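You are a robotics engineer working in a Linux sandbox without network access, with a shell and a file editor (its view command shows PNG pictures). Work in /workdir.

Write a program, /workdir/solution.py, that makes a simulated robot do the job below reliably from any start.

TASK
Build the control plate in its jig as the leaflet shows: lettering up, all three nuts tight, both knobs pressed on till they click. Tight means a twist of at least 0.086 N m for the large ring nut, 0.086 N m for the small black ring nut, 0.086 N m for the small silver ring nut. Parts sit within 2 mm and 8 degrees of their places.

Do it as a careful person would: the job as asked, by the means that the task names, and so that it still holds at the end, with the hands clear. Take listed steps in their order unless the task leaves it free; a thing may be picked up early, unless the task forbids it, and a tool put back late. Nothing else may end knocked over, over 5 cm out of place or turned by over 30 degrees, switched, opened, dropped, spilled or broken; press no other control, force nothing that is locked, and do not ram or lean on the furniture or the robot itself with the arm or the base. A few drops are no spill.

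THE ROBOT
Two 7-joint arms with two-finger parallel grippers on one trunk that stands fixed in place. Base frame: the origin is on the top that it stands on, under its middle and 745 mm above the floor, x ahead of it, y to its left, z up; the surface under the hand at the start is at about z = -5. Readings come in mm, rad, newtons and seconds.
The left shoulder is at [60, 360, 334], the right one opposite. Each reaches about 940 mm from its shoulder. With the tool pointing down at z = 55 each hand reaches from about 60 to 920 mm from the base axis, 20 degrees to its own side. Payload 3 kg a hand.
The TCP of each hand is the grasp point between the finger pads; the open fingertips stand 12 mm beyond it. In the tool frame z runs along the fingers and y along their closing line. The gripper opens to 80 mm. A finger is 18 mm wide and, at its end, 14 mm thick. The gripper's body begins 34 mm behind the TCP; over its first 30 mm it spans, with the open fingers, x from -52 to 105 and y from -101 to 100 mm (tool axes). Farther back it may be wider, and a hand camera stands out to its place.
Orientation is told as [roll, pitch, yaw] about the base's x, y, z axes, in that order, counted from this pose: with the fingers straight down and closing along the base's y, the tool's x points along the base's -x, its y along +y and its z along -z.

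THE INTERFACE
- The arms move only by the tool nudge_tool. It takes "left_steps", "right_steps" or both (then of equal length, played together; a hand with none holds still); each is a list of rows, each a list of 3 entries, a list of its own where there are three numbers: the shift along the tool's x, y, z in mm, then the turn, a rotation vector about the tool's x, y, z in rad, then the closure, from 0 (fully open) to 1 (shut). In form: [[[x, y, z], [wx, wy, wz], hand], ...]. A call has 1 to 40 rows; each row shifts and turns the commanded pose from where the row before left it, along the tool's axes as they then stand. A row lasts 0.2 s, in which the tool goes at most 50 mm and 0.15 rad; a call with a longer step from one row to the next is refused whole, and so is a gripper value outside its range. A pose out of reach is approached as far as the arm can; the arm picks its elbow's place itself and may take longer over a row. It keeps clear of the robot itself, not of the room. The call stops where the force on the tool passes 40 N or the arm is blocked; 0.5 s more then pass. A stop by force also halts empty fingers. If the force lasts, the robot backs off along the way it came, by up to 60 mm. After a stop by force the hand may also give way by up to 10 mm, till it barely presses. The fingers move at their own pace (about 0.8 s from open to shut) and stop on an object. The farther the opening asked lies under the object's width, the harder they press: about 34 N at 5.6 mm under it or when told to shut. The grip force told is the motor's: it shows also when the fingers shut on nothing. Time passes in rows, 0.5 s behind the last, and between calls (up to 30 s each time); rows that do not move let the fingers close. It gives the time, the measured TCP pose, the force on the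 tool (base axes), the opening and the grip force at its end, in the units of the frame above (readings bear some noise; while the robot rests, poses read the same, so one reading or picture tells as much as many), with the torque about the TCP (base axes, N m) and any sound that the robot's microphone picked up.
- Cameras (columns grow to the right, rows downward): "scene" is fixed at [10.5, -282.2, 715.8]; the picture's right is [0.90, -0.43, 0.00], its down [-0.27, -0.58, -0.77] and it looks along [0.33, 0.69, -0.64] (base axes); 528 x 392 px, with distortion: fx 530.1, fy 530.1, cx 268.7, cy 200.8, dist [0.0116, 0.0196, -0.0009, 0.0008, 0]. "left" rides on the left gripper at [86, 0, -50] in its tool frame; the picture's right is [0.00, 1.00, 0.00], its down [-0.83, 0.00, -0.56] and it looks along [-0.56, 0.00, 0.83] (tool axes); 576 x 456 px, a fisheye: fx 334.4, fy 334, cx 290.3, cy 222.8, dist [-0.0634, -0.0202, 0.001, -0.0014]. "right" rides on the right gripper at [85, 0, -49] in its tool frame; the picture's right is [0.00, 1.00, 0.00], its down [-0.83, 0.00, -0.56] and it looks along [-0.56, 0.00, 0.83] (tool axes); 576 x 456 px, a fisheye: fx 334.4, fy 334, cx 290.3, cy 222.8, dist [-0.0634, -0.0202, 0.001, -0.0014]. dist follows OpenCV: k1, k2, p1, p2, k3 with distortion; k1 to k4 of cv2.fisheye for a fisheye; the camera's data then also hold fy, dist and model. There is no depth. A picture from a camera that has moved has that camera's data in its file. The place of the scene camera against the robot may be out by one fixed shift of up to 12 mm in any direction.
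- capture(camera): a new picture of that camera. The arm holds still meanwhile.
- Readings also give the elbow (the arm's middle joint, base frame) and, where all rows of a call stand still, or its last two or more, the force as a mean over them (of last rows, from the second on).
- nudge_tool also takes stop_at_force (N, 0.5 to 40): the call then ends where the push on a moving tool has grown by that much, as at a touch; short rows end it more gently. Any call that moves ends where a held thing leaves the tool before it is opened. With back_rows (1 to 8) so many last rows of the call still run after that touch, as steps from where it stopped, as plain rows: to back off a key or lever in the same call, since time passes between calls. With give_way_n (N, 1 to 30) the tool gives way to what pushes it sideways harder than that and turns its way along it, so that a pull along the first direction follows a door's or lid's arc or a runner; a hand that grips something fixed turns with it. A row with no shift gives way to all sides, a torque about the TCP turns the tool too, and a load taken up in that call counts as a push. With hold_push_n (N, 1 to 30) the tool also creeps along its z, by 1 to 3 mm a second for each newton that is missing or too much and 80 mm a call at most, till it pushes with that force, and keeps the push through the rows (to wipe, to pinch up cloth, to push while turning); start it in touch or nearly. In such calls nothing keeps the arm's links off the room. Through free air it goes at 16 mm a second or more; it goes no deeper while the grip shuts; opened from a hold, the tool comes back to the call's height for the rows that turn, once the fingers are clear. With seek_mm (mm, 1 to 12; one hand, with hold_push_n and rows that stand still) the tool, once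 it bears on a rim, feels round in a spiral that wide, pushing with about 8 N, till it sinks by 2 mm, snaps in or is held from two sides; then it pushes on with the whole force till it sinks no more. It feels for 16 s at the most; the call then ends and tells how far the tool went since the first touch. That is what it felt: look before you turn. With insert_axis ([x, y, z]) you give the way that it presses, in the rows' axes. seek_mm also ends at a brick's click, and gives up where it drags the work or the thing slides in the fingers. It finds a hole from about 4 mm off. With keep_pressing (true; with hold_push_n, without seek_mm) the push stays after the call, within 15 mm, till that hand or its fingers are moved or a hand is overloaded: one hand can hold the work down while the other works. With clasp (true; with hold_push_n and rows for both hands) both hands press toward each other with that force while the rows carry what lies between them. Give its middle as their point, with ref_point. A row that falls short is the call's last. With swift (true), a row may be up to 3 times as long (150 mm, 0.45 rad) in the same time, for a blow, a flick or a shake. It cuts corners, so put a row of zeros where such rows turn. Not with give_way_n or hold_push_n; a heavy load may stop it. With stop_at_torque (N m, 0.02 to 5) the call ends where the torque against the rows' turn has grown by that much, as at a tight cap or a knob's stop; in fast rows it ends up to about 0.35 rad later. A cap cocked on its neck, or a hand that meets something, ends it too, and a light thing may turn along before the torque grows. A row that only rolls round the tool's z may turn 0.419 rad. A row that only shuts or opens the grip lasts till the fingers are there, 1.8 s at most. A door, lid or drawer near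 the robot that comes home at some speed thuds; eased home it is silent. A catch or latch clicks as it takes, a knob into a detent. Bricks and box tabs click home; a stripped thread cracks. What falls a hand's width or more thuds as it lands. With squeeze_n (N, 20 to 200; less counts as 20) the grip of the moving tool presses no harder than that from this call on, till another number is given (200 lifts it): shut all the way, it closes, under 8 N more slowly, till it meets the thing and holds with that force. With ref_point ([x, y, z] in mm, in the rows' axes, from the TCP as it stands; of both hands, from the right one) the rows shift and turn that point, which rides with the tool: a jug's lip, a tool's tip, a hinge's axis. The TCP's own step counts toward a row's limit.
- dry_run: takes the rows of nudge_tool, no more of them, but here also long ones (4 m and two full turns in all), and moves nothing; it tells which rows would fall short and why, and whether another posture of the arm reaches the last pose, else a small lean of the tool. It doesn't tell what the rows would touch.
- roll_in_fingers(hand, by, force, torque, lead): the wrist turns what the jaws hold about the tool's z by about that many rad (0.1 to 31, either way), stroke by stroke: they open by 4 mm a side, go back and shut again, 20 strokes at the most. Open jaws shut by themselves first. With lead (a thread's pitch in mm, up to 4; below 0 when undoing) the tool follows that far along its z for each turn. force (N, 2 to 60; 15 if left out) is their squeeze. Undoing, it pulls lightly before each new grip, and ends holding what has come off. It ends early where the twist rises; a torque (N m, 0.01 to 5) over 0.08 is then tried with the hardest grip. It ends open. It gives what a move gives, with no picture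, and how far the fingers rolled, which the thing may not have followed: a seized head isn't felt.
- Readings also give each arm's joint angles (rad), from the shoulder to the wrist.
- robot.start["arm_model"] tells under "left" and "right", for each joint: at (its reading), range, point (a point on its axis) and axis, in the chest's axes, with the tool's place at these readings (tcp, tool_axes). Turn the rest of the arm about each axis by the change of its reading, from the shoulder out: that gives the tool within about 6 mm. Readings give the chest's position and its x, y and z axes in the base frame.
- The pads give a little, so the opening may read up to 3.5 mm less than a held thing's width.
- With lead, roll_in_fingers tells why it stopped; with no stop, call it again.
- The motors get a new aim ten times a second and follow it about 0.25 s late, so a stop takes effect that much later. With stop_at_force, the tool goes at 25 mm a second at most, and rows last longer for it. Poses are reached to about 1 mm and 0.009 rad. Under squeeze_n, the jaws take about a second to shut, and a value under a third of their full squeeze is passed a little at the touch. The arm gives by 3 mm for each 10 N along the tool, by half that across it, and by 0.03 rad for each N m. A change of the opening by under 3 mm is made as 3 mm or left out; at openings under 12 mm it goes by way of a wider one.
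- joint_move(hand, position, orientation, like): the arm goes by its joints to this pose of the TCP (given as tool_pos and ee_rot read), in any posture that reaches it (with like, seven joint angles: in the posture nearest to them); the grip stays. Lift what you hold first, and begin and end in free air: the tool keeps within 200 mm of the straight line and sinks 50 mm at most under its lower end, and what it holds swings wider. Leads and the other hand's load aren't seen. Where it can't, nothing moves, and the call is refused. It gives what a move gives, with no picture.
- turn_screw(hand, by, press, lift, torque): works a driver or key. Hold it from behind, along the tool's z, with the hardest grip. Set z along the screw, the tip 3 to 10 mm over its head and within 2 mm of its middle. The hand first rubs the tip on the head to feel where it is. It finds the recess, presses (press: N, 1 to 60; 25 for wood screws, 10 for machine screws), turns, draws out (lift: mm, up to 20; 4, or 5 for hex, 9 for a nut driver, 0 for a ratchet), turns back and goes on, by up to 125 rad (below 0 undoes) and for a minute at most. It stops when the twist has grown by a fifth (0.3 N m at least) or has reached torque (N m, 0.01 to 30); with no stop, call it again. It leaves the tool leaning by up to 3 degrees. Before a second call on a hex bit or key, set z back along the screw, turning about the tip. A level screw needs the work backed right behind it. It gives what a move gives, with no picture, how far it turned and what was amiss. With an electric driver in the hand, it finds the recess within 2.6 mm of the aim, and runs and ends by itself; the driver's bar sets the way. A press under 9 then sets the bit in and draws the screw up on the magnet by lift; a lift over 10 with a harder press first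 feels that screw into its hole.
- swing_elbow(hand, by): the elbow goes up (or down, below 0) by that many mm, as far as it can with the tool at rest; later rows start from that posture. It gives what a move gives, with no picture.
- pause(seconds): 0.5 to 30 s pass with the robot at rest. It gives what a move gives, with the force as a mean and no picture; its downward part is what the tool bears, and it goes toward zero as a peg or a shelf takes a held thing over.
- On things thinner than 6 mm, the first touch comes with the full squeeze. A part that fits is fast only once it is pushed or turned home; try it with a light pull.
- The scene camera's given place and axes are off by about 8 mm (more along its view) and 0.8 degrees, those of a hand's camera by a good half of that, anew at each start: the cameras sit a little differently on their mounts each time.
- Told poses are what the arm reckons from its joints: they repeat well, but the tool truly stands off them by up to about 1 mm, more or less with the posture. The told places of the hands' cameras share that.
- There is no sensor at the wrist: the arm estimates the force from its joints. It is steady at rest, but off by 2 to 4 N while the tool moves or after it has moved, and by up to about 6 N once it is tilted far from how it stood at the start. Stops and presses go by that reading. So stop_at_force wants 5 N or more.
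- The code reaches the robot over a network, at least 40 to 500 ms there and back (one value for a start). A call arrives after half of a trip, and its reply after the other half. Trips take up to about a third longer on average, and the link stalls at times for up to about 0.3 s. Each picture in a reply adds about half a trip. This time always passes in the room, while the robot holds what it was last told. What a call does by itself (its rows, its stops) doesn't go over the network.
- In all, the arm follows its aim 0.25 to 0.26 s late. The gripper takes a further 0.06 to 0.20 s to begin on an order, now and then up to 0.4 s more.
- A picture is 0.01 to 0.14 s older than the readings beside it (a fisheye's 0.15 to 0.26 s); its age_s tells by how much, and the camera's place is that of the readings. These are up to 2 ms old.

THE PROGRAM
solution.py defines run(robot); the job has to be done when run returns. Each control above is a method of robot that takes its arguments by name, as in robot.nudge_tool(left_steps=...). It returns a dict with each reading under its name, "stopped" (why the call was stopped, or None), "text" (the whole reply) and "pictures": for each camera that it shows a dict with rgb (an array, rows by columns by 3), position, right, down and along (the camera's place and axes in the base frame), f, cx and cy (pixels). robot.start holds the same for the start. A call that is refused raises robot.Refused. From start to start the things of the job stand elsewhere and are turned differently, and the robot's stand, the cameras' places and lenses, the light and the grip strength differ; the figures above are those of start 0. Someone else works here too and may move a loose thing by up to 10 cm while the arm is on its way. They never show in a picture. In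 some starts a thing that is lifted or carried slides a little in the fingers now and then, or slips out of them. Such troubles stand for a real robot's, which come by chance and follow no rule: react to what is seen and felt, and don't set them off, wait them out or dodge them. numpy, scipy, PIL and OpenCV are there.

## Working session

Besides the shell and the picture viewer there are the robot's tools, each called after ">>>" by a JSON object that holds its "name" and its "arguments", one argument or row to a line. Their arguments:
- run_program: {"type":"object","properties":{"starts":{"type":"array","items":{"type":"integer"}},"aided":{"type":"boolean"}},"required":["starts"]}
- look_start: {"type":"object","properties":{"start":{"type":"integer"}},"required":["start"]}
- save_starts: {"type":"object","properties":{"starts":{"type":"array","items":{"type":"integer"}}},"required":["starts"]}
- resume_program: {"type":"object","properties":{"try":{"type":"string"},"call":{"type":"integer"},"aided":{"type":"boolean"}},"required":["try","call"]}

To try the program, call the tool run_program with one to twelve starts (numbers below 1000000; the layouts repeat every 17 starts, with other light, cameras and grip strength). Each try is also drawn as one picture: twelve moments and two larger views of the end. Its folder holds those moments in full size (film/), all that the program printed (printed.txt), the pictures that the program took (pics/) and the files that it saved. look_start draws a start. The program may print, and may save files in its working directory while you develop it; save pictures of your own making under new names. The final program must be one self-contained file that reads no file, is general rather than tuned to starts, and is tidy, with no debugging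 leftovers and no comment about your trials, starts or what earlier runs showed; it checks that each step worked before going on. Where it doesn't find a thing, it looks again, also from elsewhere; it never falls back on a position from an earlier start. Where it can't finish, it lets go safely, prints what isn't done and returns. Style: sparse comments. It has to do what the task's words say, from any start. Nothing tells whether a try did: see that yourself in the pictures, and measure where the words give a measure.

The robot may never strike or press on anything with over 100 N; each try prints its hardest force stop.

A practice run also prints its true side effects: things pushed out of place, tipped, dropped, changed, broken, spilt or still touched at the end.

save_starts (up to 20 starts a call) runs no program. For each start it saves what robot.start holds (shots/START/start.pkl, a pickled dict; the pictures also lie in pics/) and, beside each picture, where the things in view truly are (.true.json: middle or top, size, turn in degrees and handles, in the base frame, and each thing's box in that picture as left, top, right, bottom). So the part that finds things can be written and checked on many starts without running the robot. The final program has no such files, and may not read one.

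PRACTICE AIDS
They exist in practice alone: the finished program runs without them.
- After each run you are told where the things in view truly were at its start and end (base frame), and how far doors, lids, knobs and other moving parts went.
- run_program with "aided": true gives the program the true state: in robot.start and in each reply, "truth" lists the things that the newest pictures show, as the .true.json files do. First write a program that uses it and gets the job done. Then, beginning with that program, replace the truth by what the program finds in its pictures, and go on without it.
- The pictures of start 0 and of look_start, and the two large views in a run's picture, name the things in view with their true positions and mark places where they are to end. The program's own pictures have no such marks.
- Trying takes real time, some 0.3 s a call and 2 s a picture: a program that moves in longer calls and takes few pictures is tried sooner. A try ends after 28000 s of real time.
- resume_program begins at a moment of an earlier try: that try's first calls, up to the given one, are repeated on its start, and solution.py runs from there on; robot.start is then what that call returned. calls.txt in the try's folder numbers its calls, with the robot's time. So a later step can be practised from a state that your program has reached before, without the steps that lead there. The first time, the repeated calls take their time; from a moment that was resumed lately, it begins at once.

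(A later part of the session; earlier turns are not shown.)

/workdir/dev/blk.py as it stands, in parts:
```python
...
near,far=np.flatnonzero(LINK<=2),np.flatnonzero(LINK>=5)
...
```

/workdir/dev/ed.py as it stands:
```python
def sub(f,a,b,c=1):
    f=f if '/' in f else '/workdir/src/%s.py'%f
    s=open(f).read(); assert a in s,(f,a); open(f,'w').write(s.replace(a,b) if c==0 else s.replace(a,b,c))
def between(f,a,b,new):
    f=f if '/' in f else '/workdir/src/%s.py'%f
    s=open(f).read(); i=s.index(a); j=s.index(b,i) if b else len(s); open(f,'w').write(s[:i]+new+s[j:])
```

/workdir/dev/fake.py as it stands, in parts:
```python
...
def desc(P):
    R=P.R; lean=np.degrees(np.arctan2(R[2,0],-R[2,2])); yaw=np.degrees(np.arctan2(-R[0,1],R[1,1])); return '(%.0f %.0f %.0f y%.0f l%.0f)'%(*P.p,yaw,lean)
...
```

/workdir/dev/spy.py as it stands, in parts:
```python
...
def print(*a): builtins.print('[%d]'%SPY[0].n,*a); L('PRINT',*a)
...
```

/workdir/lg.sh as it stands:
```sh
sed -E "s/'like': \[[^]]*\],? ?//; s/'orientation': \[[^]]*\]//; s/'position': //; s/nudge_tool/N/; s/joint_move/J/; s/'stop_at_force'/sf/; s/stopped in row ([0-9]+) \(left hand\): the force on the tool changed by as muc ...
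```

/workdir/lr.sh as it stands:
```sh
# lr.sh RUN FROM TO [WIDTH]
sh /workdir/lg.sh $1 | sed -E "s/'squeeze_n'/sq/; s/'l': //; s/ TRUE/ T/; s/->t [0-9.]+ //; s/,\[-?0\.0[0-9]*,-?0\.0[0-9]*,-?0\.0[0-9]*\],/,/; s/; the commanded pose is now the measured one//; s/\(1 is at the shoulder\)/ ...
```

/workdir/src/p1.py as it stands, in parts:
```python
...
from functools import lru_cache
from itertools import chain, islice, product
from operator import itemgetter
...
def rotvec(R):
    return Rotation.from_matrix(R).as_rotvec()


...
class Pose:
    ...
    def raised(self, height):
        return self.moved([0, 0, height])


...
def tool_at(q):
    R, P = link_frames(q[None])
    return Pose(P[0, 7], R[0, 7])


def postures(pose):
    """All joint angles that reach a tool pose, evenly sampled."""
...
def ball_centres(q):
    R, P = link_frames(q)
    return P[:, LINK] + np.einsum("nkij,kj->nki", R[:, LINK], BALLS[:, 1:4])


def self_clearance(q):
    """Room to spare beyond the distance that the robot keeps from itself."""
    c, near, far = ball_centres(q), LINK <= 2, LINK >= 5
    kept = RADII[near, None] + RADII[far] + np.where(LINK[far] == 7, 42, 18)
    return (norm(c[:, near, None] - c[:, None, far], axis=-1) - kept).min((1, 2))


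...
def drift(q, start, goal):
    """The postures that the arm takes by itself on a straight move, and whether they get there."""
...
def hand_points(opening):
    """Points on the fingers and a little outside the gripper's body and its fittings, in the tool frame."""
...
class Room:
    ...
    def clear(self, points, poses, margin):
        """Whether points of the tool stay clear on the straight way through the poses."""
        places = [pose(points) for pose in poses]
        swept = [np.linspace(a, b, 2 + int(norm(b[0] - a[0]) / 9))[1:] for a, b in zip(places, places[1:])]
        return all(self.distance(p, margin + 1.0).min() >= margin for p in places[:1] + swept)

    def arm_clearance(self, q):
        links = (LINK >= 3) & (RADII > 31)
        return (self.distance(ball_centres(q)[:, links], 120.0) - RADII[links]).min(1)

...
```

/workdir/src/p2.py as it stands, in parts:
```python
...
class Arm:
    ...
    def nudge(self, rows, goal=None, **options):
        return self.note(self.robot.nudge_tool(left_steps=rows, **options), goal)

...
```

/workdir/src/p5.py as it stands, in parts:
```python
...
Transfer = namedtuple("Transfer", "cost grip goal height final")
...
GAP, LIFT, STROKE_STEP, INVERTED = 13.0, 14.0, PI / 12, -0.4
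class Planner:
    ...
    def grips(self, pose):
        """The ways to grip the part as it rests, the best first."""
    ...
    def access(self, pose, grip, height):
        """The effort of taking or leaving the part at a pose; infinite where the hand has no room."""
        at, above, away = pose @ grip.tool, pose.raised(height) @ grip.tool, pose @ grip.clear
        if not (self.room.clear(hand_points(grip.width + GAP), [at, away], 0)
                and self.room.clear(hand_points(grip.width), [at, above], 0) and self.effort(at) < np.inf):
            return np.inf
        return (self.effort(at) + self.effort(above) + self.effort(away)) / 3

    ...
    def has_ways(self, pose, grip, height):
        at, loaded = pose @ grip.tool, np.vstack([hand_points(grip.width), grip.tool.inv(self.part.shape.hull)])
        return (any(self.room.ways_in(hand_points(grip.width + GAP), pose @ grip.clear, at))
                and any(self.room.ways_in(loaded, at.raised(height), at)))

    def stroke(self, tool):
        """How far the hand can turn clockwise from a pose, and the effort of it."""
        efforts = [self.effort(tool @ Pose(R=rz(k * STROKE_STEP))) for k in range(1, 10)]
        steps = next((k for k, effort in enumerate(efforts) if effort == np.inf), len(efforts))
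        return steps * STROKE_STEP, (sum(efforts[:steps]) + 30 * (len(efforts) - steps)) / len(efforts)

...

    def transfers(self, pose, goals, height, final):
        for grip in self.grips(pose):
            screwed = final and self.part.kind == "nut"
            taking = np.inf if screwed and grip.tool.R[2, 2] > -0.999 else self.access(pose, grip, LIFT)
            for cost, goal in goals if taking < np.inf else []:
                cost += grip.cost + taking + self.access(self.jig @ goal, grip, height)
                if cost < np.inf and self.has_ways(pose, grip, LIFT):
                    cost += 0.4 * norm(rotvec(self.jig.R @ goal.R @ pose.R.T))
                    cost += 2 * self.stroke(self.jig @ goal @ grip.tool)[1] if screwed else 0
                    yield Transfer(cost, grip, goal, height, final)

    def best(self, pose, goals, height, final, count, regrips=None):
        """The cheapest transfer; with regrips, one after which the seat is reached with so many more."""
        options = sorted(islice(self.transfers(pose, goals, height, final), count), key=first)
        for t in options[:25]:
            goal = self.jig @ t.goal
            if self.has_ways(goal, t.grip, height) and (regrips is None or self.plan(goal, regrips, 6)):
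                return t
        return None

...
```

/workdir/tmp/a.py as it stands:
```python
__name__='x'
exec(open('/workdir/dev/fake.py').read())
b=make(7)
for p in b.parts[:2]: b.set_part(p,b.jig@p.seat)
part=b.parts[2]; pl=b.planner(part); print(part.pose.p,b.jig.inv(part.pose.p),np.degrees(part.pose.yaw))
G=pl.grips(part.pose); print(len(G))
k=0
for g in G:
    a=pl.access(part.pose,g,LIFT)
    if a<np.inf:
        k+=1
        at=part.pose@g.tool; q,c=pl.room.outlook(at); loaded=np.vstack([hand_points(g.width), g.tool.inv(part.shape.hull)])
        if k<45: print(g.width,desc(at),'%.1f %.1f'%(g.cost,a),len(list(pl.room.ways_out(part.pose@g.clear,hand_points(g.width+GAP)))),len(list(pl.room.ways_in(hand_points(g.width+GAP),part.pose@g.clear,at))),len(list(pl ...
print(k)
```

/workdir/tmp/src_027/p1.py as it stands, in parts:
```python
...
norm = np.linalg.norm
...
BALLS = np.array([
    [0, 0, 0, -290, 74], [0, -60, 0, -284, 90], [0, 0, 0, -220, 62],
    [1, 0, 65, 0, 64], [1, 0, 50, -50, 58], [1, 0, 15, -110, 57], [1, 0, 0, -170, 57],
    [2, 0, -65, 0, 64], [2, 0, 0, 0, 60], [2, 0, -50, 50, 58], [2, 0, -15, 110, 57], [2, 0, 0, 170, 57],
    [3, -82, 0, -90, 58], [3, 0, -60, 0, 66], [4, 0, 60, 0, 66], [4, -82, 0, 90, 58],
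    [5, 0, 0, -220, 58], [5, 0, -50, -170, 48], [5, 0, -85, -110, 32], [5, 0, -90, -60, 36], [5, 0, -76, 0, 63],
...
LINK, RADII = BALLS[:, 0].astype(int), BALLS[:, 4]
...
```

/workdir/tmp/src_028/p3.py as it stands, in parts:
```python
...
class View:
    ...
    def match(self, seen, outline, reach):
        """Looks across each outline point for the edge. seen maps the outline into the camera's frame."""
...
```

```bash
cd /workdir && cut -c1-300 tmp/fall.txt | grep -vE "(nut|knob) .* L0\.[0-9] "
```

```text
== layout 7
toggle switch  12s N12 J5 3.6 L1.6 [10. 23.]  | c7/2/4 w11 (191 629 50 y78 l0)>(251 439 60 y78 l0)
blue pot       10s N17 J15 7.8 L1.9 [-4.  8.]  | c19/10/6 w8 (122 509 36 y-134 l0)>(254 387 60 y63 l0)
green pot      72s N34 J19 7.2 L1.3 [-2. 54.]  | c8/2/0 w8 (141 236 38 y-77 l50)>(331 257 52 y-87 l50) STAGE | c5/1/1 w18 (330 261 40 y-27 l-10)>(258 335 50 y-177 l-10)
Trying again: the arm finds no way to [291. 642.  46.].
plate          27s N15 J9 6.1 L3.5 [-2. 29.]  | c11/3/6 w36 (291 642 26 y93 l0)>(251 441 54 y93 l0) | c11/1/7 w36 (291 655 27 y93 l-10)>(250 454 54 y93 l-10)
== layout 2
toggle switch   7s N14 J2 1.1 L0.0 [29. 21.]  | c8/0/0 w11 (251 451 54 y-46 l50)>(297 258 64 y-46 l50)
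blue pot       79s N14 J3 1.4 L0.1 [31. 54.]  | c2/1/1 w18 (366 247 42 y1 l0)>(294 208 52 y-1 l0)
green pot      51s N15 J2 1.0 L0.0 [30. 42.]  | c1/1/1 w18 (415 310 28 y18 l0)>(293 156 52 y-1 l0)
plate          32s N17 J1 0.8 L0.0 [32. 42.]  | c2/1/1 w36 (348 406 28 y89 l0)>(294 208 56 y89 l0)
== layout 3
toggle switch  12s N15 J7 2.9 L0.3 [14.  7.]  | c4/1/1 w13 (260 527 32 y87 l-10)>(300 332 42 y87 l-10)
blue pot       40s N17 J5 2.3 L0.1 [16. 20.]  | c4/1/1 w8 (413 342 28 y27 l0)>(297 281 52 y132 l0)
green pot      13s N15 J11 3.9 L0.6 [ 7. 20.]  | c9/4/1 w8 (208 297 43 y131 l-10)>(295 230 53 y-108 l-10)
plate          38s N19 J7 3.6 L0.1 [38.  9.]  | c2/0/1 w36 (358 477 18 y87 l0)>(297 281 46 y87 l0)
== layout 4
toggle switch  19s N16 J2 1.8 L0.0 [16. 14.]  | c2/0/1 w13 (250 679 38 y89 l-10)>(297 485 48 y89 l-10)
blue pot       35s N20 J7 3.4 L2.2 [16. 26.]  | c5/1/1 w8 (166 679 34 y79 l0)>(296 434 58 y-106 l0)
green pot      82s N16 J7 2.7 L1.3 [15. 43.]  | c2/0/1 w18 (154 630 24 y-166 l0)>(295 382 48 y179 l0)
plate          41s N12 J4 2.6 L1.3 [38. 42.]  | c1/0/1 w36 (350 632 24 y89 l0)>(296 434 52 y89 l0)
== layout 6
toggle switch  19s N14 J4 1.9 L0.1 [19. 52.]  | c2/0/1 w13 (244 691 34 y92 l-10)>(300 500 44 y92 l-10)
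blue pot      110s N45 J18 7.0 L0.6 [18. 24.]  | c1/0/0 w24 (451 453 7 y17 l0)>(369 474 21 y19 l0) STAGE | c7/0/1 w6 (394 480 21 y-161 l-15)>(371 486 53 y-88 l75) STAGE | c2/0/1 w18 (371 491 34 y2 l0)>(302 449 44 y2 l0)
green pot      29s N12 J9 5.3 L3.4 [17. 23.]  | c6/2/1 w8 (416 698 30 y106 l0)>(304 397 54 y-58 l0)
plate          33s N17 J9 3.6 L0.6 [17. 54.]  | c1/0/1 w36 (346 650 20 y92 l0)>(302 449 48 y92 l0)
== layout 8
toggle switch  14s N12 J4 3.0 L1.3 [-3. 23.]  | c6/2/4 w13 (210 607 36 y93 l0)>(270 417 46 y93 l0)
FAILED the hand cannot get at the blue pot
green pot      64s N16 J4 2.6 L0.0 [ 7. 35.]  | c3/1/1 w18 (344 385 36 y-92 l0)>(276 313 46 y-177 l0)
plate          30s N15 J2 2.2 L0.0 [ 8. 47.]  | c6/0/4 w36 (315 522 22 y93 l0)>(275 321 50 y93 l0)
== layout 9
toggle switch   7s N15 J6 3.2 L0.1 [25. 12.]  | c4/2/1 w13 (244 510 38 y89 l-10)>(291 316 48 y89 l-10)
blue pot        7s N17 J4 2.9 L0.0 [-0. 15.]  | c14/6/0 w8 (198 393 50 y-37 l50)>(292 267 60 y44 l50)
green pot      74s N14 J3 2.8 L0.0 [30. 45.]  | c4/0/1 w8 (373 143 48 y-140 l0)>(289 213 58 y-46 l0)
plate          32s N23 J10 1.9 L0.3 [26.  4.]  | c2/1/1 w36 (344 463 24 y89 l0)>(290 265 52 y89 l0)
== layout 10
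toggle switch   6s N15 J5 2.8 L0.0 [17. 33.]  | c5/3/1 w13 (258 476 36 y90 l-10)>(308 283 46 y90 l-10)
blue pot       49s N15 J3 1.2 L0.0 [ 3. 54.]  | c5/2/1 w8 (213 234 46 y124 l0)>(308 232 56 y90 l0)
green pot      57s N12 J4 3.0 L2.3 [45. 54.]  | c3/1/1 w18 (306 393 36 y117 l-10)>(309 180 46 y-180 l-10)
plate          29s N17 J3 3.3 L0.0 [33. 46.]  | c2/1/1 w36 (358 431 22 y90 l0)>(308 232 50 y90 l0)
```

```bash
cd /workdir && cat > tmp/e.py <<'E'
exec(open('dev/ed.py').read())
between('p5','    def transfers(','    def best(','''    def transfers(self, pose, goals, height, final):
        screwed, bound = final and self.part.kind == "nut", np.inf
        for grip in takewhile(lambda g: g.cost < bound, self.grips(pose)):
            taking = np.inf if screwed and grip.tool.R[2, 2] > -0.999 else self.access(pose, grip, LIFT)
            for extra, goal in goals if taking < np.inf else []:
                cost = grip.cost + taking + self.access(self.jig @ goal, grip, height)
                if cost < np.inf and self.has_ways(pose, grip, LIFT):
                    cost += 0.4 * norm(rotvec(self.jig.R @ goal.R @ pose.R.T))
                    cost += 2 * self.stroke(self.jig @ goal @ grip.tool)[1] if screwed else 0
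                    if final and cost < bound and self.has_ways(self.jig @ goal, grip, height):
                        bound = cost
                    yield Transfer(cost + extra, grip, goal, height, final)

''')
sub('p1','islice, product','islice, product, takewhile')
E
python3 tmp/e.py; sed -i 's/make(7)/make(8)/; s/b.parts\[:2\]/b.parts[:1]/; s/part=b.parts\[2\]/part=b.parts[1]/' tmp/a.py; python3 tmp/a.py;  for r in $(ls runs | grep -E "start(8|25)$"); do echo $r; sh lg.sh $r | grep -E "PLAN blue|PRINT|BUILT blue" | cut -c1-170; done
```

```text
[127.849 446.556  -6.   ] [ -89.041 -140.684  -14.   ] 80.0
936
0
020_start8
025_start25
026_start25
   ## PRINT Stopped: the blue pot is nowhere to be seen. Not fitted: toggle switch,blue pot,green pot,plate,large nut,black nut,silver nut,black knob,cream knob.
   ## PRINT real 390 s
027_start25
   ## PLAN blue pot cost 14.5 w 6.0 [ 2. -3. 47.] (130 447 41 y27 l63) (262 602 56 y-57 l63) False [-240.    0.    0.] tilt 0
   ## PRINT Trying again: the blue pot is out of reach that way.
   ## PLAN blue pot cost 17.8 w 6.0 [ 2. -1. 47.] (129 448 42 y49 l60) (262 602 56 y-57 l60) False [-240.    0.    0.] tilt 0
   ## PLAN blue pot cost 4.8 w 7.8 [ 0.  0. 38.] (261 604 47 y108 l-0) (273 365 56 y48 l-0) True [ 0.  0. 10.] tilt 0
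   ## BUILT blue pot TRUE [270.0,365.0,41.0] y-86.0 t0 [19.0,64.0]
   ## PRINT Trying again: the arm finds no way to [274. 355. 100.].
   ## PRINT Stopped: the black nut could not be fitted. Not fitted: black nut,silver nut,black knob,cream knob.
   ## PRINT real 2777 s
```

```bash
cd /workdir && sh lg.sh 027_start25 | awk '/PLAN blue/{c++} c>=1&&c<3' | grep -v dry | sed -E "s/ ?head pan,tilt: \[[^]]*\]//; s/->t [0-9.]+ //; s/ T -?[0-9.]+ / /" | cut -c1-330 | head -42; cat > tmp/b.py <<'E'
exec(open('tmp/a.py').read().split('k=0')[0])
R=[]
for g in G:
    at,above,away=part.pose@g.tool,part.pose.raised(LIFT)@g.tool,part.pose@g.clear
    ok=pl.room.clear(hand_points(g.width+GAP),[at,away],0) and pl.room.clear(hand_points(g.width),[at,above],0)
    if ok:
        sc=[]
        for P in (at,above,away):
            q=postures(P); q=q[pl.room.arm_clearance(q)>8] if len(q) else q
            sc.append(self_clearance(q).max() if len(q) else -99)
        R.append((min(sc),g.width,desc(at),np.round(sc,1)))
for r in sorted(R,key=first,reverse=True)[:14]: print(r[1:])
E
python3 tmp/b.py
```

```text
   ## PLAN blue pot cost 14.5 w 6.0 [ 2. -3. 47.] (130 447 41 y27 l63) (262 602 56 y-57 l63) False [-240.    0.    0.] tilt 0
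30 N {'squeeze_n': 200,'l': (2,[0,0,0],[0,0,0],0.76)} p [353.1,378.1,113.4] [0.002,-0.148,-0.525] F [0.7,-0.1,-0.6] w 19.0 0.1 q [-1.4,0.41,1.52,2.7,2.2,-0.44,-2.72]
31 J {[425.486,430.48,155.868],} p [425.9,430.6,155.8] [-0.096,-0.213,-0.176] F [0.5,-0.4,0.0] w 19.0 0.0 q [-0.62,-0.22,0.49,2.86,0.74,0.38,-1.0]
32 J {[145.547,455.039,121.462],} p [145.0,455.0,121.3] [-0.007,1.091,0.468] F [3.0,-2.6,-2.1] w 19.0 0.1 q [-0.72,0.03,0.09,2.87,-0.15,1.34,-0.04]
34 N {sf: 15,'l': (18,[-62.8,-0.1,32.4],[-0.002,0.0,-0.001],0.76)} p [146.1,455.1,51.0] [0.009,1.092,0.48] F [1.6,-1.9,-1.7] w 19.0 0.0 q [-0.72,0.33,0.06,2.8,-0.2,1.11,0.02]
   ## seen blue pot c35 0.7 [127.6 446.   -5.5] yaw 79.1 tilt 0.0 TRUE [131.0,446.0,17.0] y80.0 t0 [-5.0,40.0]
37 N {sf: 15,'l': (2,[-0.1,-2.7,-0.4],[-0.12,-0.0,0.065],0.76)} p [146.7,453.2,50.7] [0.009,1.092,0.34] F [2.3,-1.2,-2.1] w 19.0 0.0 q [-0.66,0.32,0.09,2.81,-0.26,1.1,0.03]
   ## PRINT Trying again: the blue pot is out of reach that way.
   ## PLAN toggle switch cost 5.1 w 13.0 [ 1. -0. 28.] (210 606 36 y93 l-10) (271 416 46 y93 l-10) True [-52.   0.  10.] tilt 0
41 N {sf: 15,'l': (18,[62.7,0.1,-32.6],[0.0,0.0,0.0],0.76)} p [147.1,453.0,121.5] [0.009,1.091,0.342] F [2.6,-1.1,-4.0] w 19.0 0.2 q [-0.65,0.02,0.11,2.88,-0.2,1.33,-0.04]
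42 N {'squeeze_n': 200,'l': (2,[0,0,0],[0,0,0],0.68)} p [147.1,453.1,121.3] [0.008,1.093,0.342] F [2.9,-1.0,-4.1] w 25.9 0.1 q [-0.65,0.02,0.11,2.88,-0.2,1.33,-0.04]
43 J {[421.133,336.14,126.604],} p [420.8,335.8,125.9] [-0.11,-0.128,0.169] F [-1.0,0.4,-0.1] w 25.9 0.1 q [-1.19,-0.49,1.47,2.82,1.26,0.56,-0.69]
44 J {[210.751,598.103,101.723],} p [210.3,598.6,102.1] [-0.002,-0.171,1.627] F [1.1,0.9,-1.5] w 25.9 0.1 q [-1.92,0.21,1.27,2.79,2.05,-0.38,-1.13]
46 N {sf: 15,'l': (6,[4.0,-0.2,21.4],[-0.001,-0.001,0.001],0.68)} p [211.2,597.3,79.2] [0.002,-0.176,1.625] F [0.0,-0.3,-0.1] w 25.9 0.0 q [-1.65,0.23,1.04,2.88,1.7,-0.35,-0.74]
   ## seen toggle switch c47 0.78 [209.8 607.8   9.2] yaw -86.9 tilt 0.0 TRUE [210.0,607.0,35.0] y-87.0 t0 [9.0,62.0]
49 N {sf: 15,'l': (1,[-1.5,0.5,-1.0],[0.0,0.001,-0.0],0.68)} p [210.0,598.9,80.6] [0.002,-0.178,1.625] F [0.3,-0.6,-0.5] w 25.9 0.0 q [-1.66,0.23,1.04,2.87,1.72,-0.35,-0.77]
51 N {sf: 7,'l': (38,[-0.1,-0.2,44.4],[0.001,0.001,0.0],0.68)} p [210.0,606.5,36.3] [0.002,-0.178,1.625] F [-0.1,-0.3,1.4] w 25.9 0.1 q [-1.55,0.44,0.82,2.93,1.13,-0.5,-0.28]
52 N {'squeeze_n': 25,'l': (2,[0,0,0],[0,0,0],1.0)} p [210.0,606.6,36.2] [0.002,-0.178,1.625] F [0.1,-0.3,1.4] w 12.5 20.3 q [-1.55,0.44,0.82,2.93,1.13,-0.5,-0.28]
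54 N {sf: 15,'l': (4,[-2.5,0.0,-13.8],[0.0,0.0,0.0],1.0)} p [210.0,606.7,50.4] [0.002,-0.178,1.625] F [-0.3,-0.2,-1.6] w 12.5 20.0 q [-1.52,0.34,0.84,2.93,1.24,-0.41,-0.34]
56 N {sf: 15,'l': (11,[28.3,-32.7,-5.1],[0.0,-0.0,0.0],1.0)} p [244.0,578.9,49.6] [0.002,-0.178,1.625] F [-0.3,1.0,-0.7] w 12.5 20.1 q [-1.39,0.38,0.87,2.9,1.36,-0.46,-0.3]
58 N {sf: 15,'l': (11,[35.7,-22.2,-6.8],[0.0,-0.0,0.0],1.0)} p [268.0,544.8,50.3] [0.002,-0.178,1.625] F [-1.1,0.5,-0.7] w 12.5 20.0 q [-1.17,0.36,0.83,2.9,1.43,-0.44,-0.19]
59 J {[276.932,500.74,64.485],} p [276.6,500.5,64.3] [0.002,-0.176,1.627] F [-0.9,0.0,-0.7] w 12.5 20.0 q [-0.85,0.24,0.72,2.9,1.71,-0.34,-0.24]
60 J {[275.608,458.511,64.485],} p [275.6,458.9,64.5] [0.002,-0.176,1.625] F [0.1,0.3,-1.1] w 12.5 20.0 q [-0.47,0.2,0.54,2.92,1.83,-0.28,-0.16]
62 N {sf: 15,'l': (11,[42.1,7.4,-7.5],[0.0,-0.001,0.0],1.0)} p [270.7,415.9,65.0] [0.002,-0.176,1.625] F [0.5,1.5,-0.9] w 12.5 20.0 q [-0.36,0.19,0.62,2.94,1.9,-0.3,-0.02]
64 N {sf: 15,'l': (1,[0.7,0.1,3.2],[0.0,-0.001,0.0],1.0)} p [270.2,415.5,61.6] [0.002,-0.176,1.625] F [0.7,-0.1,-0.5] w 12.5 19.8 q [-0.32,0.2,0.59,2.96,1.83,-0.29,0.07]
   ## in hand toggle switch [-0.5,-0.0,0.1,0.1,-0.0,0.1] [np.float64(0.5),np.float64(0.55),np.float64(0.43),np.float64(0.55)] TRUE [270.0,416.0,61.0] y-87.0 t0 [35.0,87.0]
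   ## jig [-0.6,-0.3,0.5,-0.0,0.0,0.0] 0.89
67 N {sf: 15,'l': (1,[-0.8,0.2,1.8],[0.001,-0.001,0.002],1.0)} p [269.7,416.5,59.6] [0.002,-0.176,1.627] F [0.5,-0.6,0.4] w 12.5 20.3 q [-0.3,0.2,0.57,2.98,1.78,-0.28,0.12]
69 N {sf: 6,'l': (15,[2.9,-0.2,16.6],[0.001,-0.001,0.002],1.0)} p [269.8,415.9,46.2] [-0.002,-0.18,1.621] F [0.5,-0.5,0.1] w 12.5 20.5 q [-0.66,0.35,0.88,3.04,1.41,-0.45,0.43] TOUCH 14
   ## put toggle switch [0.7,-0.3,0.4,0.2,0.1,-0.1]
70 N {'squeeze_n': 200,'l': (2,[0,0,0],[0,0,0],0.68)} p [269.8,416.0,46.1] [0.0,-0.18,1.621] F [0.5,0.6,0.2] w 26.4 0.0 q [-0.66,0.35,0.88,3.04,1.41,-0.45,0.43]
72 N {sf: 15,'l': (12,[0.0,-0.0,-44.6],[0.0,0.0,0.0],0.68)} p [270.2,408.8,90.1] [-0.002,-0.18,1.623] F [0.9,-0.7,-1.0] w 26.4 0.1 q [-0.92,0.18,1.17,2.9,2.12,-0.4,-0.27]
   ## jig [-1.0,-0.5,0.3,0.0,0.0,0.2] 0.92
   ## over_seat toggle switch score 0.58 proud 0.1
   ## seen toggle switch c73 0.58 [269.7 417.8  18.8] yaw -86.1 tilt 0.1 TRUE [270.0,417.0,45.0] y-87.0 t0 [19.0,72.0]
   ## BUILT toggle switch TRUE [270.0,417.0,45.0] y-87.0 t0 [19.0,72.0]
   ## PLAN blue pot cost 17.8 w 6.0 [ 2. -1. 47.] (129 448 42 y49 l60) (262 602 56 y-57 l60) False [-240.    0.    0.] tilt 0
76 N {sf: 15,'l': (3,[-2.1,-0.0,-11.6],[0.0,0.0,0.0],0.68)} p [270.0,408.5,101.4] [-0.002,-0.18,1.621] F [0.3,0.0,-0.7] w 26.4 0.1 q [-1.05,0.14,1.27,2.87,2.27,-0.41,-0.46]
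77 N {'squeeze_n': 200,'l': (2,[0,0,0],[0,0,0],0.76)} p [270.1,408.5,101.5] [-0.002,-0.18,1.621] F [0.2,0.0,-0.8] w 19.4 0.0 q [-1.05,0.14,1.28,2.87,2.28,-0.41,-0.46]
78 J {[366.286,576.084,227.343],} p [365.9,576.1,227.7] [-0.11,-0.552,1.121] F [0.6,0.6,-1.3] w 19.4 0.2 q [-1.13,-0.54,0.9,3.0,1.0,0.08,-0.11]
79 J {[140.728,461.158,119.014],} p [140.6,461.3,119.1] [0.004,1.047,0.862] F [2.5,-0.9,-2.3] w 19.4 0.1 q [-1.54,0.02,0.66,2.87,-0.03,1.31,0.01]
81 N {sf: 15,'l': (17,[-58.2,-0.1,33.6],[0.0,0.0,0.001],0.76)} p [140.3,461.0,52.0] [0.003,1.045,0.862] F [2.5,-1.7,-2.0] w 19.4 0.0 q [-1.57,0.36,0.57,2.81,-0.27,1.11,0.21]
[127.849 446.556  -6.   ] [ -89.041 -140.684  -14.   ] 80.0
936
(6, '(129 448 41 y50 l58)', array([-17.4, -15.1,   0.8]))
(6, '(130 447 41 y20 l58)', array([-18. , -15.7,  -1.9]))
(6, '(130 447 41 y5 l58)', array([-18.6, -16.4,  -4.8]))
(7.8, '(130 449 34 y50 l55)', array([-21.3, -20. ,  -2.8]))
(7.8, '(131 448 34 y20 l55)', array([-21.4, -20.1,  -5.2]))
(6, '(131 447 42 y5 l55)', array([-21.5, -19.1,  -8.1]))
(6, '(131 448 42 y20 l55)', array([-21.5, -19.1,  -5.8]))
(7.8, '(132 447 34 y5 l55)', array([-21.5, -20.2,  -7.8]))
(6, '(130 449 42 y50 l55)', array([-21.5, -19.1,  -3.6]))
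(6, '(127 446 43 y-160 l-30)', array([-24. , -23.6, -15.6]))
(6, '(127 446 43 y-145 l-30)', array([-24.3, -23.9, -14.8]))
(7.8, '(128 446 34 y-160 l-30)', array([-24.4, -22.7, -12.7]))
(7.8, '(128 446 34 y-145 l-30)', array([-24.6, -22.9, -11.7]))
(7.8, '(131 447 34 y5 l50)', array([-27.9, -26.5, -15.5]))
```

```bash
cd /workdir && sh lr.sh 027_start25 81 90 250 | grep -v dry; grep -a "^3[89] dry" runs/027_start25/log.txt | cut -c1-600; cat >> tmp/b.py <<'E'
def pair(q):
    c=ball_centres(np.array([q]))[0]; near,far=np.flatnonzero(LINK<=2),np.flatnonzero(LINK>=5)
    d=norm(c[near,None]-c[far],axis=-1)-RADII[near,None]-RADII[far]-np.where(LINK[far]==7,42,18)
    o=np.argsort(d.ravel())[:3]; return [(BALLS[near[i//len(far)]].tolist(),BALLS[far[i%len(far)]].tolist(),round(float(d.ravel()[i]),1)) for i in o]
import re
for l in open('runs/027_start25/log.txt'):
    m=re.match(r'(\d+) nudge.* q (\[.*?\])',l)
    if m and 81<=int(m[1])<=90: print(m[1],pair(eval(m[2])))
print(sorted({(g.width,round(np.degrees(np.arctan2(g.tool.R[2,0],-g.tool.R[2,2])))) for g in G}))
E
python3 tmp/b.py | tail -8; cat dev/blk.py | head -40
```

```text
81 N {sf: 15,(17,[-58.2,-0.1,33.6],0.76)} p [140.3,461.0,52.0] [0.003,1.045,0.862] F [2.5,-1.7,-2.0] T -0.29 w 19.4 0.0 q [-1.57,0.36,0.57,2.81,-0.27,1.11,0.21]
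   ## seen blue pot c82 0.75 [127.5 445.9  -5.3] yaw 80.0 tilt 0.1 T [131.0,446.0,17.0] y80.0 t0 [-5.0,40.0]
84 N {sf: 7,(17,[0.0,0.1,19.9],0.76)} p [128.6,447.0,41.8] [0.003,1.046,0.871] F [2.9,-1.2,-1.8] T -0.4 w 19.4 0.0 q [-1.56,0.39,0.54,2.85,-0.3,1.05,0.23]
85 N {sq: 25,(2,[0,0,0],[0,0,0],1.0)} p [128.8,447.3,41.6] [0.003,1.046,0.871] F [2.5,-1.3,-1.5] T -0.39 w 5.0 22.6 q [-1.56,0.39,0.54,2.85,-0.3,1.05,0.23]
87 N {sf: 15,(4,[12.1,0.0,-7.0],1.0)} p [128.9,447.3,55.8] [0.003,1.046,0.871] F [2.2,-1.4,-3.5] T -0.4 w 5.0 23.1 q [-1.57,0.32,0.58,2.87,-0.25,1.08,0.19]
89 N {sf: 15,(7,[24.2,0.0,-14.0],1.0)} p [129.0,447.0,84.1] [0.003,1.046,0.871] F [1.9,-0.9,-3.9] T -0.4 w 5.0 23.1 q [-1.58,0.17,0.64,2.9,-0.13,1.16,0.1]
38 dry {'l': (2, [0.0, -0.2, 19.8], [0.002, -0.0, 0.001], 0.76)} left hand would fall short: row 2 (row 2: the arm would meet the robot's body; short by 10.0 mm and 0.0 rad; no clear posture reaches the last pose from here; it does with the tool turned by [-0.227, -0.07, 0.471] rad about the base axes)
(7.8, '(128 446 34 y-145 l-30)', array([-24.6, -22.9, -11.7]))
(7.8, '(131 447 34 y5 l50)', array([-27.9, -26.5, -15.5]))
81 [([0.0, 0.0, 0.0, -195.0, 69.0], [7.0, 91.0, 0.0, -60.0, 21.0], 6.0), ([1.0, 0.0, 0.0, -170.0, 57.0], [7.0, 91.0, 0.0, -60.0, 21.0], 16.3), ([0.0, 0.0, 0.0, -240.0, 69.0], [7.0, 91.0, 0.0, -60.0, 21.0], 19.7)]
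84 [([0.0, 0.0, 0.0, -195.0, 69.0], [7.0, 91.0, 0.0, -60.0, 21.0], -14.4), ([1.0, 0.0, 0.0, -170.0, 57.0], [7.0, 91.0, 0.0, -60.0, 21.0], -2.2), ([0.0, 0.0, 0.0, -240.0, 69.0], [7.0, 91.0, 0.0, -60.0, 21.0], -2.0)]
85 [([0.0, 0.0, 0.0, -195.0, 69.0], [7.0, 91.0, 0.0, -60.0, 21.0], -14.4), ([1.0, 0.0, 0.0, -170.0, 57.0], [7.0, 91.0, 0.0, -60.0, 21.0], -2.2), ([0.0, 0.0, 0.0, -240.0, 69.0], [7.0, 91.0, 0.0, -60.0, 21.0], -2.0)]
87 [([0.0, 0.0, 0.0, -195.0, 69.0], [7.0, 91.0, 0.0, -60.0, 21.0], -12.0), ([1.0, 0.0, 0.0, -170.0, 57.0], [7.0, 91.0, 0.0, -60.0, 21.0], -2.7), ([0.0, 0.0, 0.0, -240.0, 69.0], [7.0, 91.0, 0.0, -60.0, 21.0], 4.7)]
89 [([0.0, 0.0, 0.0, -195.0, 69.0], [7.0, 91.0, 0.0, -60.0, 21.0], -2.6), ([1.0, 0.0, 0.0, -170.0, 57.0], [7.0, 91.0, 0.0, -60.0, 21.0], 1.3), ([1.0, 0.0, 15.0, -110.0, 57.0], [7.0, 91.0, 0.0, -60.0, 21.0], 11.9)]
[(6, -50), (6, -40), (6, -30), (6, -20), (6, -10), (6, 0), (6, 10), (6, 20), (6, 30), (6, 40), (6, 50), (6, 55), (6, 58), (6, 60), (6, 63), (6, 65), (6, 68), (6, 70), (7.8, -50), (7.8, -40), (7.8, -30), (7.8, -20), (7.8, -10), (7.8, 0), (7.8, 10), (7.8, 20), (7.8, 30), (7.8, 40), (7.8, 50), (7.8, 55), (7.8, 58), (7.8, 60), (7.8, 63), (7.8, 65), (7.8, 68), (7.8, 70), (17.6, -50), (17.6, -40), (17.6, -30), (17.6, -20), (17.6, -10), (17.6, 0), (17.6, 10), (17.6, 20), (17.6, 30), (17.6, 40), (17.6, 50), (17.6, 55), (17.6, 58), (17.6, 60), (17.6, 63), (17.6, 65), (17.6, 68), (17.6, 70), (23.5, -50), (23.5, -40), (23.5, -30), (23.5, -20), (23.5, -10), (23.5, 0), (23.5, 10), (23.5, 20), (23.5, 30), (23.5, 40), (23.5, 50), (23.5, 55), (23.5, 58), (23.5, 60), (23.5, 63), (23.5, 65), (23.5, 68), (23.5, 70)]
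exec(open('/workdir/dev/off.py').read())
near,far=np.flatnonzero(LINK<=2),np.flatnonzero(LINK>=5)
def pairs(q):
    c=ball_centres(q); kept = RADII[near, None] + RADII[far] + np.where(LINK[far] == 7, 42, 18)
    return norm(c[:, near, None] - c[:, None, far], axis=-1) - kept
ok=[];bad=[]
for f in sorted(glob.glob('runs/0*/log.txt')):
    seen=set()
    for l in open(f):
        m=re.search(r" q (\[[^]]*\])",l)
        if not m: continue
        q=np.array(eval(m.group(1)))
        if "robot's body" in l:
            key=tuple((q*2).round())
            if key in seen: continue
            seen.add(key); D=pairs(q[None])[0]; i,j=np.unravel_index(D.argmin(),D.shape)
            print(f[5:16],l.split()[:2],'BLOCK' if 'blocked' in l else 'short',q,'%.1f'%D.min(),BALLS[near[i]].astype(int),BALLS[far[j]].astype(int),'hand %.0f'%D[:,LINK[far]==7].min())
        else: ok.append(q)
ok=np.array(ok); D=pairs(ok).min(1)
for j in range(len(far)): print(BALLS[far[j]].astype(int),np.sort(D[:,j])[[0,1,2,5,10,20,50,100]].round())
```

```bash
cd /workdir && grep -A3 "^BALLS" tmp/src_027/p1.py; grep -n "SPARE" tmp/src_027/p1.py | head -3; python3 dev/blk.py | cut -c1-220; cat dev/dry.py | head -40; ls runs/028*; head -c 2500 runs/028*/printed.txt
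```

```text
BALLS = np.array([
    [0, 0, 0, -290, 74], [0, -60, 0, -284, 90], [0, 0, 0, -220, 62],
    [1, 0, 65, 0, 64], [1, 0, 50, -50, 58], [1, 0, 15, -110, 57], [1, 0, 0, -170, 57],
    [2, 0, -65, 0, 64], [2, 0, 0, 0, 60], [2, 0, -50, 50, 58], [2, 0, -15, 110, 57], [2, 0, 0, 170, 57],
118:JOINT_SPARE, NUDGE_SPARE = 1.0, -4.0
241:    def effort(self, pose, spare=NUDGE_SPARE):
014_start11 ['42', 'joint_move'] BLOCK [ 0.06  0.14 -0.44  2.85 -1.77 -0.11  1.32] 19.3 [ 1  0 65  0 64] [  5   0 -90 -60  47] hand 63
023_start5/ ['110', 'joint_move'] BLOCK [ 0.52  0.02 -0.97  2.88 -1.86 -0.19 -0.41] -19.4 [ 1  0 65  0 64] [  5   0 -90 -60  47] hand 72
023_start5/ ['328', 'nudge_tool'] short [ 0.89  0.24 -0.26  2.74  2.7  -0.46 -0.39] -5.3 [   0    0    0 -195   69] [  7   0  72 -60  31] hand -5
023_start5/ ['345', 'nudge_tool'] short [ 0.64  0.4   0.1   2.73  2.4  -0.42  0.04] -0.4 [   0    0    0 -240   69] [  7   0  72 -60  31] hand -0
026_start17 ['44', 'nudge_tool'] short [ 1.86  0.78 -1.4   3.03  1.6   0.6   0.14] 18.3 [ 1  0 65  0 64] [ 6  0  0  0 54] hand 49
027_start18 ['248', 'nudge_tool'] BLOCK [ 0.74  0.24 -1.18  2.88 -2.21 -0.28 -0.3 ] -9.2 [ 1  0 65  0 64] [  5   0 -90 -60  47] hand 20
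027_start18 ['255', 'nudge_tool'] BLOCK [ 0.77  0.24 -1.2   2.88 -2.23 -0.28 -0.27] -8.0 [ 1  0 65  0 64] [  5   0 -90 -60  47] hand 18
027_start18 ['339', 'nudge_tool'] BLOCK [ 0.66  0.23 -1.11  2.89 -2.19 -0.25 -0.32] -12.7 [ 1  0 65  0 64] [  5   0 -90 -60  47] hand 18
027_start22 ['329', 'nudge_tool'] BLOCK [ 1.61  0.19 -1.21  2.89 -2.35 -0.25 -0.51] -2.0 [ 1  0 65  0 64] [  5   0 -90 -60  47] hand 33
027_start22 ['339', 'nudge_tool'] BLOCK [ 1.66  0.19 -1.25  2.9  -2.35 -0.26 -0.5 ] -5.0 [ 1  0 65  0 64] [  5   0 -90 -60  47] hand 28
027_start22 ['389', 'nudge_tool'] BLOCK [ 1.66  0.19 -1.26  2.89 -2.37 -0.26 -0.49] -0.4 [ 1  0 65  0 64] [  5   0 -90 -60  47] hand 29
027_start24 ['151', 'nudge_tool'] BLOCK [-2.24  0.14  1.41  2.98  2.33 -0.2   0.74] -14.4 [  2   0 -65   0  64] [  6 -88   0 -42  52] hand 9
[   5    0    0 -220   58] [40. 40. 40. 41. 42. 44. 50. 53.]
[   5    0  -50 -170   48] [15. 22. 23. 27. 32. 37. 42. 46.]
[   5    0  -85 -110   32] [-1. -1. -0.  5.  6. 12. 20. 25.]
[  5   0 -90 -60  47] [-20. -19. -19. -13. -12.  -7.   4.   8.]
[  5   0 -76   0  63] [-4. -3. -2.  3.  6.  9. 19. 24.]
[ 6  0  0  0 54] [17. 17. 17. 17. 17. 20. 26. 38.]
[  6 -88   0 -42  52] [-15. -10.  -4.  -2.  -1.  -0.   9.  18.]
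[  6 -88   0  15  48] [ 5.  6.  7.  8.  9.  9. 20. 28.]
[   7    0    0 -130   47] [-0.  2.  3.  8.  9. 10. 20. 27.]
[   7    0   58 -125   32] [-26. -13.  -7.   4.  10.  14.  21.  30.]
[  7 -34   0 -56  22] [-14.  -8.  -7.  -5.   0.   8.  26.  38.]
[  7  91   0 -60  21] [-14. -14. -12. -10.   4.   9.  17.  26.]
[  7  55   0 -75  15] [20. 22. 22. 24. 34. 39. 51. 61.]
[  7   0 -72 -60  31] [-11. -11. -10.  -9.  -7.  -3.  16.  19.]
[  7   0 -72 -90  31] [-10. -10.  -8.  -6.  -4.   2.  16.  22.]
[  7   0 -36 -60  31] [-0. 12. 15. 17. 19. 25. 32. 40.]
[  7   0 -36 -90  31] [-1. 15. 17. 21. 23. 29. 31. 41.]
[  7   0   0 -60  31] [11. 14. 15. 16. 22. 27. 44. 51.]
[  7   0   0 -90  31] [11. 13. 15. 25. 31. 35. 44. 51.]
[  7   0  36 -60  31] [ 1.  7.  8.  8. 15. 18. 30. 38.]
[  7   0  36 -90  31] [ 0. 11. 15. 17. 18. 25. 34. 44.]
[  7   0  72 -60  31] [-13. -12. -12.  -8.  -5.  -3.   1.  17.]
[  7   0  72 -90  31] [-12. -11. -11.  -8.  -4.  -1.   7.  21.]
exec(open('/workdir/dev/blk.py').read().split('ok=[]')[0])
out=pickle.load(open('/workdir/runs/028_start0/dry.pkl','rb'))
BD=[];FREE_=[]
for q,Ps,m,n,t in out:
    P0,S,A,C=[Pose(*x) for x in Ps]
    q=drift(q[None],P0,S)[0][-1]; q=drift(q,S,A)[0][-1]
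    if 'every row' in t: FREE_.append(drift(q,A,C)[0][-1][0]); continue
    rows=[int(x) for x in re.search(r"row ([0-9, ]+) \(",t).group(1).split(',')]
    if rows[0]<=m+1 or "robot's body" not in t: continue
    sh=float(re.search(r"short by ([0-9.]+)",t).group(1)); B=A.toward(C,(rows[0]-m-sh/3)/n); BD.append(drift(q,A,B)[0][-1][0])
BD=np.array(BD);FREE_=np.array(FREE_)
if __name__=='__main__':
    print(len(BD),len(FREE_))
    from collections import defaultdict
    for Q in (BD,FREE_):
        G=defaultdict(list)
        for D in pairs(Q):
            i,j=np.unravel_index(D.argmin(),D.shape); G[(tuple(BALLS[far[j]].astype(int).tolist()),tuple(BALLS[near[i]].astype(int).tolist()))].append(D.min())
        for k in sorted(G): print(k,len(G[k]),np.percentile(G[k],[0,25,50,75,100]).round())
        print()
calls.txt
dry.pkl
film
film.png
pics
printed.txt
solution.py
[ 1.119  0.159 -1.223  2.63  -2.813 -0.48  -3.538]
[ 1.312  0.323 -1.51   2.677 -2.475 -0.541 -1.925]
[ 1.297  0.295 -1.485  2.67  -2.525 -0.531  0.208]
510
(8, 24, "left hand would fall short: row 25, 26, 27, 28, 29, 30, 31, 32 (row 25: the arm would meet the robot's body; short by 5.0 mm and 0.0 rad; no clear posture reaches the last pose from here; it does with the tool turned by [-0.489, 0.209, 0.0] rad about the base axes)")
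(3, 24, "left hand would fall short: row 19, 20, 21, 22, 23, 24, 25, 26, 27 (row 19: the arm would meet the robot's body; short by 3.0 mm and 0.0 rad; no clear posture reaches the last pose from here; it does with the tool turned by [-0.192, 0.175, 0.0] rad about the base axes)")
(6, 24, "left hand would fall short: row 22, 23, 24, 25, 26, 27, 28, 29, 30 (row 22: the arm would meet the robot's body; short by 3.0 mm and 0.0 rad; no clear posture reaches the last pose from here; it does with the tool turned by [0.0, 0.506, 0.157] rad about the base axes)")
(6, 24, "left hand would fall short: row 4, 18, 19, 20, 21, 22, 23, 24, 25, 26, 27, 28, 29, 30 (row 4: the arm would meet the robot's body; short by 5.0 mm and 0.017 rad; no clear posture reaches the last pose from here)")
(5, 24, 'every row is in reach')
(6, 24, 'every row is in reach')
```

```bash
cd /workdir && python3 dev/dry.py; cat > tmp/c.py <<'E'
exec(open('/workdir/dev/blk.py').read().split('ok=[]')[0])
q=np.array([[-0.66,0.32,0.09,2.81,-0.26,1.1,0.03]]); A=tool_at(q[0]); print(A.p)
for d in (0,10,19.8): print(d,self_clearance(drift(q,A,A@Pose([0,0,d]))[0][-1]))
q=np.array([[-1.56,0.39,0.54,2.85,-0.3,1.05,0.23]]); print(tool_at(q[0]).p, tool_at(q[0])([91,0,-60]))
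E
python3 tmp/c.py
```

```text
372 130
((5, 0, -90, -60, 47), (1, 0, 50, -50, 58)) 1 [-13. -13. -13. -13. -13.]
((5, 0, -90, -60, 47), (1, 0, 65, 0, 64)) 62 [-80. -33. -25. -18.   5.]
((5, 0, -76, 0, 63), (0, 0, 0, -195, 69)) 1 [-32. -32. -32. -32. -32.]
((5, 0, -76, 0, 63), (1, 0, 15, -110, 57)) 2 [-21. -21. -20. -20. -20.]
((5, 0, -76, 0, 63), (1, 0, 50, -50, 58)) 3 [-22. -18. -13. -11.  -9.]
((6, -88, 0, -42, 52), (1, 0, 15, -110, 57)) 4 [-21. -21. -19. -17. -16.]
((6, -88, 0, -42, 52), (1, 0, 50, -50, 58)) 2 [-37. -31. -25. -19. -13.]
((6, -88, 0, -42, 52), (1, 0, 65, 0, 64)) 57 [-30. -11.  -6.  -3.   1.]
((6, -88, 0, -42, 52), (2, 0, -65, 0, 64)) 3 [-27. -24. -20. -19. -19.]
((7, -34, 0, -56, 22), (0, 0, 0, -240, 69)) 13 [-17. -13. -11.  -8.  -6.]
((7, -34, 0, -56, 22), (0, 0, 0, -195, 69)) 2 [-7. -7. -7. -7. -7.]
((7, 0, -72, -90, 31), (0, 0, 0, -290, 70)) 1 [-10. -10. -10. -10. -10.]
((7, 0, -72, -90, 31), (0, 0, 0, -240, 69)) 3 [-12. -11.  -9.  -8.  -7.]
((7, 0, -72, -90, 31), (0, 0, 0, -195, 69)) 4 [-26. -20. -16. -14. -13.]
((7, 0, -72, -90, 31), (1, 0, 15, -110, 57)) 2 [-22. -19. -16. -14. -11.]
((7, 0, -72, -90, 31), (1, 0, 50, -50, 58)) 3 [-19. -15. -12. -11. -11.]
((7, 0, -72, -60, 31), (0, 0, 0, -240, 69)) 12 [-20. -13. -10.  -8.  -5.]
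((7, 0, -72, -60, 31), (0, 0, 0, -195, 69)) 6 [-22. -16. -14. -10.  -4.]
((7, 0, 0, -130, 47), (1, 0, 50, -50, 58)) 7 [-16. -10.  -7.  -5.  -2.]
((7, 0, 0, -130, 47), (1, 0, 65, 0, 64)) 5 [-20. -13. -11. -11. -10.]
((7, 0, 58, -125, 32), (1, 0, 50, -50, 58)) 67 [-31. -24. -16. -12.  -3.]
((7, 0, 58, -125, 32), (1, 0, 65, 0, 64)) 1 [-12. -12. -12. -12. -12.]
((7, 0, 72, -90, 31), (0, 0, 0, -290, 70)) 1 [-10. -10. -10. -10. -10.]
((7, 0, 72, -90, 31), (0, 0, 0, -240, 69)) 6 [-18. -14. -12. -10.  -6.]
((7, 0, 72, -90, 31), (0, 0, 0, -195, 69)) 23 [-18. -11.  -9.  -8.  -1.]
((7, 0, 72, -60, 31), (0, 0, 0, -240, 69)) 33 [-19. -10.  -8.  -7.  -3.]
((7, 0, 72, -60, 31), (0, 0, 0, -195, 69)) 14 [-23. -12. -10.  -8.  -6.]
((7, 91, 0, -60, 21), (0, 0, 0, -290, 70)) 3 [-8. -8. -7. -6. -5.]
((7, 91, 0, -60, 21), (0, 0, 0, -240, 69)) 5 [-11. -10.  -9.  -8.  -6.]
((7, 91, 0, -60, 21), (0, 0, 0, -195, 69)) 18 [-26. -16. -12.  -9.  -5.]
((7, 91, 0, -60, 21), (1, 0, 15, -110, 57)) 7 [-18. -18. -16. -15.  -3.]
((7, 91, 0, -60, 21), (1, 0, 50, -50, 58)) 1 [-18. -18. -18. -18. -18.]

((5, 0, -90, -60, 47), (1, 0, 65, 0, 64)) 39 [-78. -58. -51. -42.  -6.]
((5, 0, -90, -60, 47), (2, 0, -65, 0, 64)) 1 [-12. -12. -12. -12. -12.]
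((5, 0, -76, 0, 63), (1, 0, 15, -110, 57)) 1 [-22. -22. -22. -22. -22.]
((5, 0, -76, 0, 63), (1, 0, 50, -50, 58)) 15 [-60. -52. -51. -50. -46.]
((6, -88, 0, -42, 52), (1, 0, 50, -50, 58)) 3 [-57. -51. -46. -45. -44.]
((6, -88, 0, -42, 52), (1, 0, 65, 0, 64)) 13 [-69. -47. -37. -29.  -3.]
((6, -88, 0, -42, 52), (2, 0, -65, 0, 64)) 2 [-68. -64. -60. -56. -53.]
((7, 0, -72, -90, 31), (0, 0, 0, -195, 69)) 2 [-47. -46. -45. -44. -42.]
((7, 0, -72, -90, 31), (1, 0, 15, -110, 57)) 3 [-36. -33. -30. -30. -29.]
((7, 0, -72, -60, 31), (0, 0, 0, -240, 69)) 4 [-46. -46. -44. -42. -41.]
((7, 0, -72, -60, 31), (0, 0, 0, -195, 69)) 1 [-53. -53. -53. -53. -53.]
((7, 0, 0, -130, 47), (1, 0, 50, -50, 58)) 1 [-36. -36. -36. -36. -36.]
((7, 0, 58, -125, 32), (0, 0, 0, -240, 69)) 1 [-46. -46. -46. -46. -46.]
((7, 0, 58, -125, 32), (0, 0, 0, -195, 69)) 2 [-46. -46. -46. -46. -46.]
((7, 0, 58, -125, 32), (1, 0, 50, -50, 58)) 9 [-42. -36. -34. -32. -24.]
((7, 0, 72, -90, 31), (0, 0, 0, -240, 69)) 1 [-73. -73. -73. -73. -73.]
((7, 0, 72, -90, 31), (0, 0, 0, -195, 69)) 9 [-50. -47. -46. -44.  -3.]
((7, 0, 72, -60, 31), (0, 0, 0, -240, 69)) 6 [-48. -46. -43. -38.  -1.]
((7, 0, 72, -60, 31), (0, 0, 0, -195, 69)) 8 [-52. -46. -46. -41. -31.]
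((7, 91, 0, -60, 21), (0, 0, 0, -240, 69)) 1 [-45. -45. -45. -45. -45.]
((7, 91, 0, -60, 21), (0, 0, 0, -195, 69)) 6 [-49. -47. -46. -43. -34.]
((7, 91, 0, -60, 21), (1, 0, 15, -110, 57)) 2 [-40. -39. -38. -37. -36.]

[151.021 453.658  50.276]
0 [8.947]
10 [0.475]
19.8 [-7.607]
[128.953 446.24   41.874] [132.979 451.455 150.675]
```

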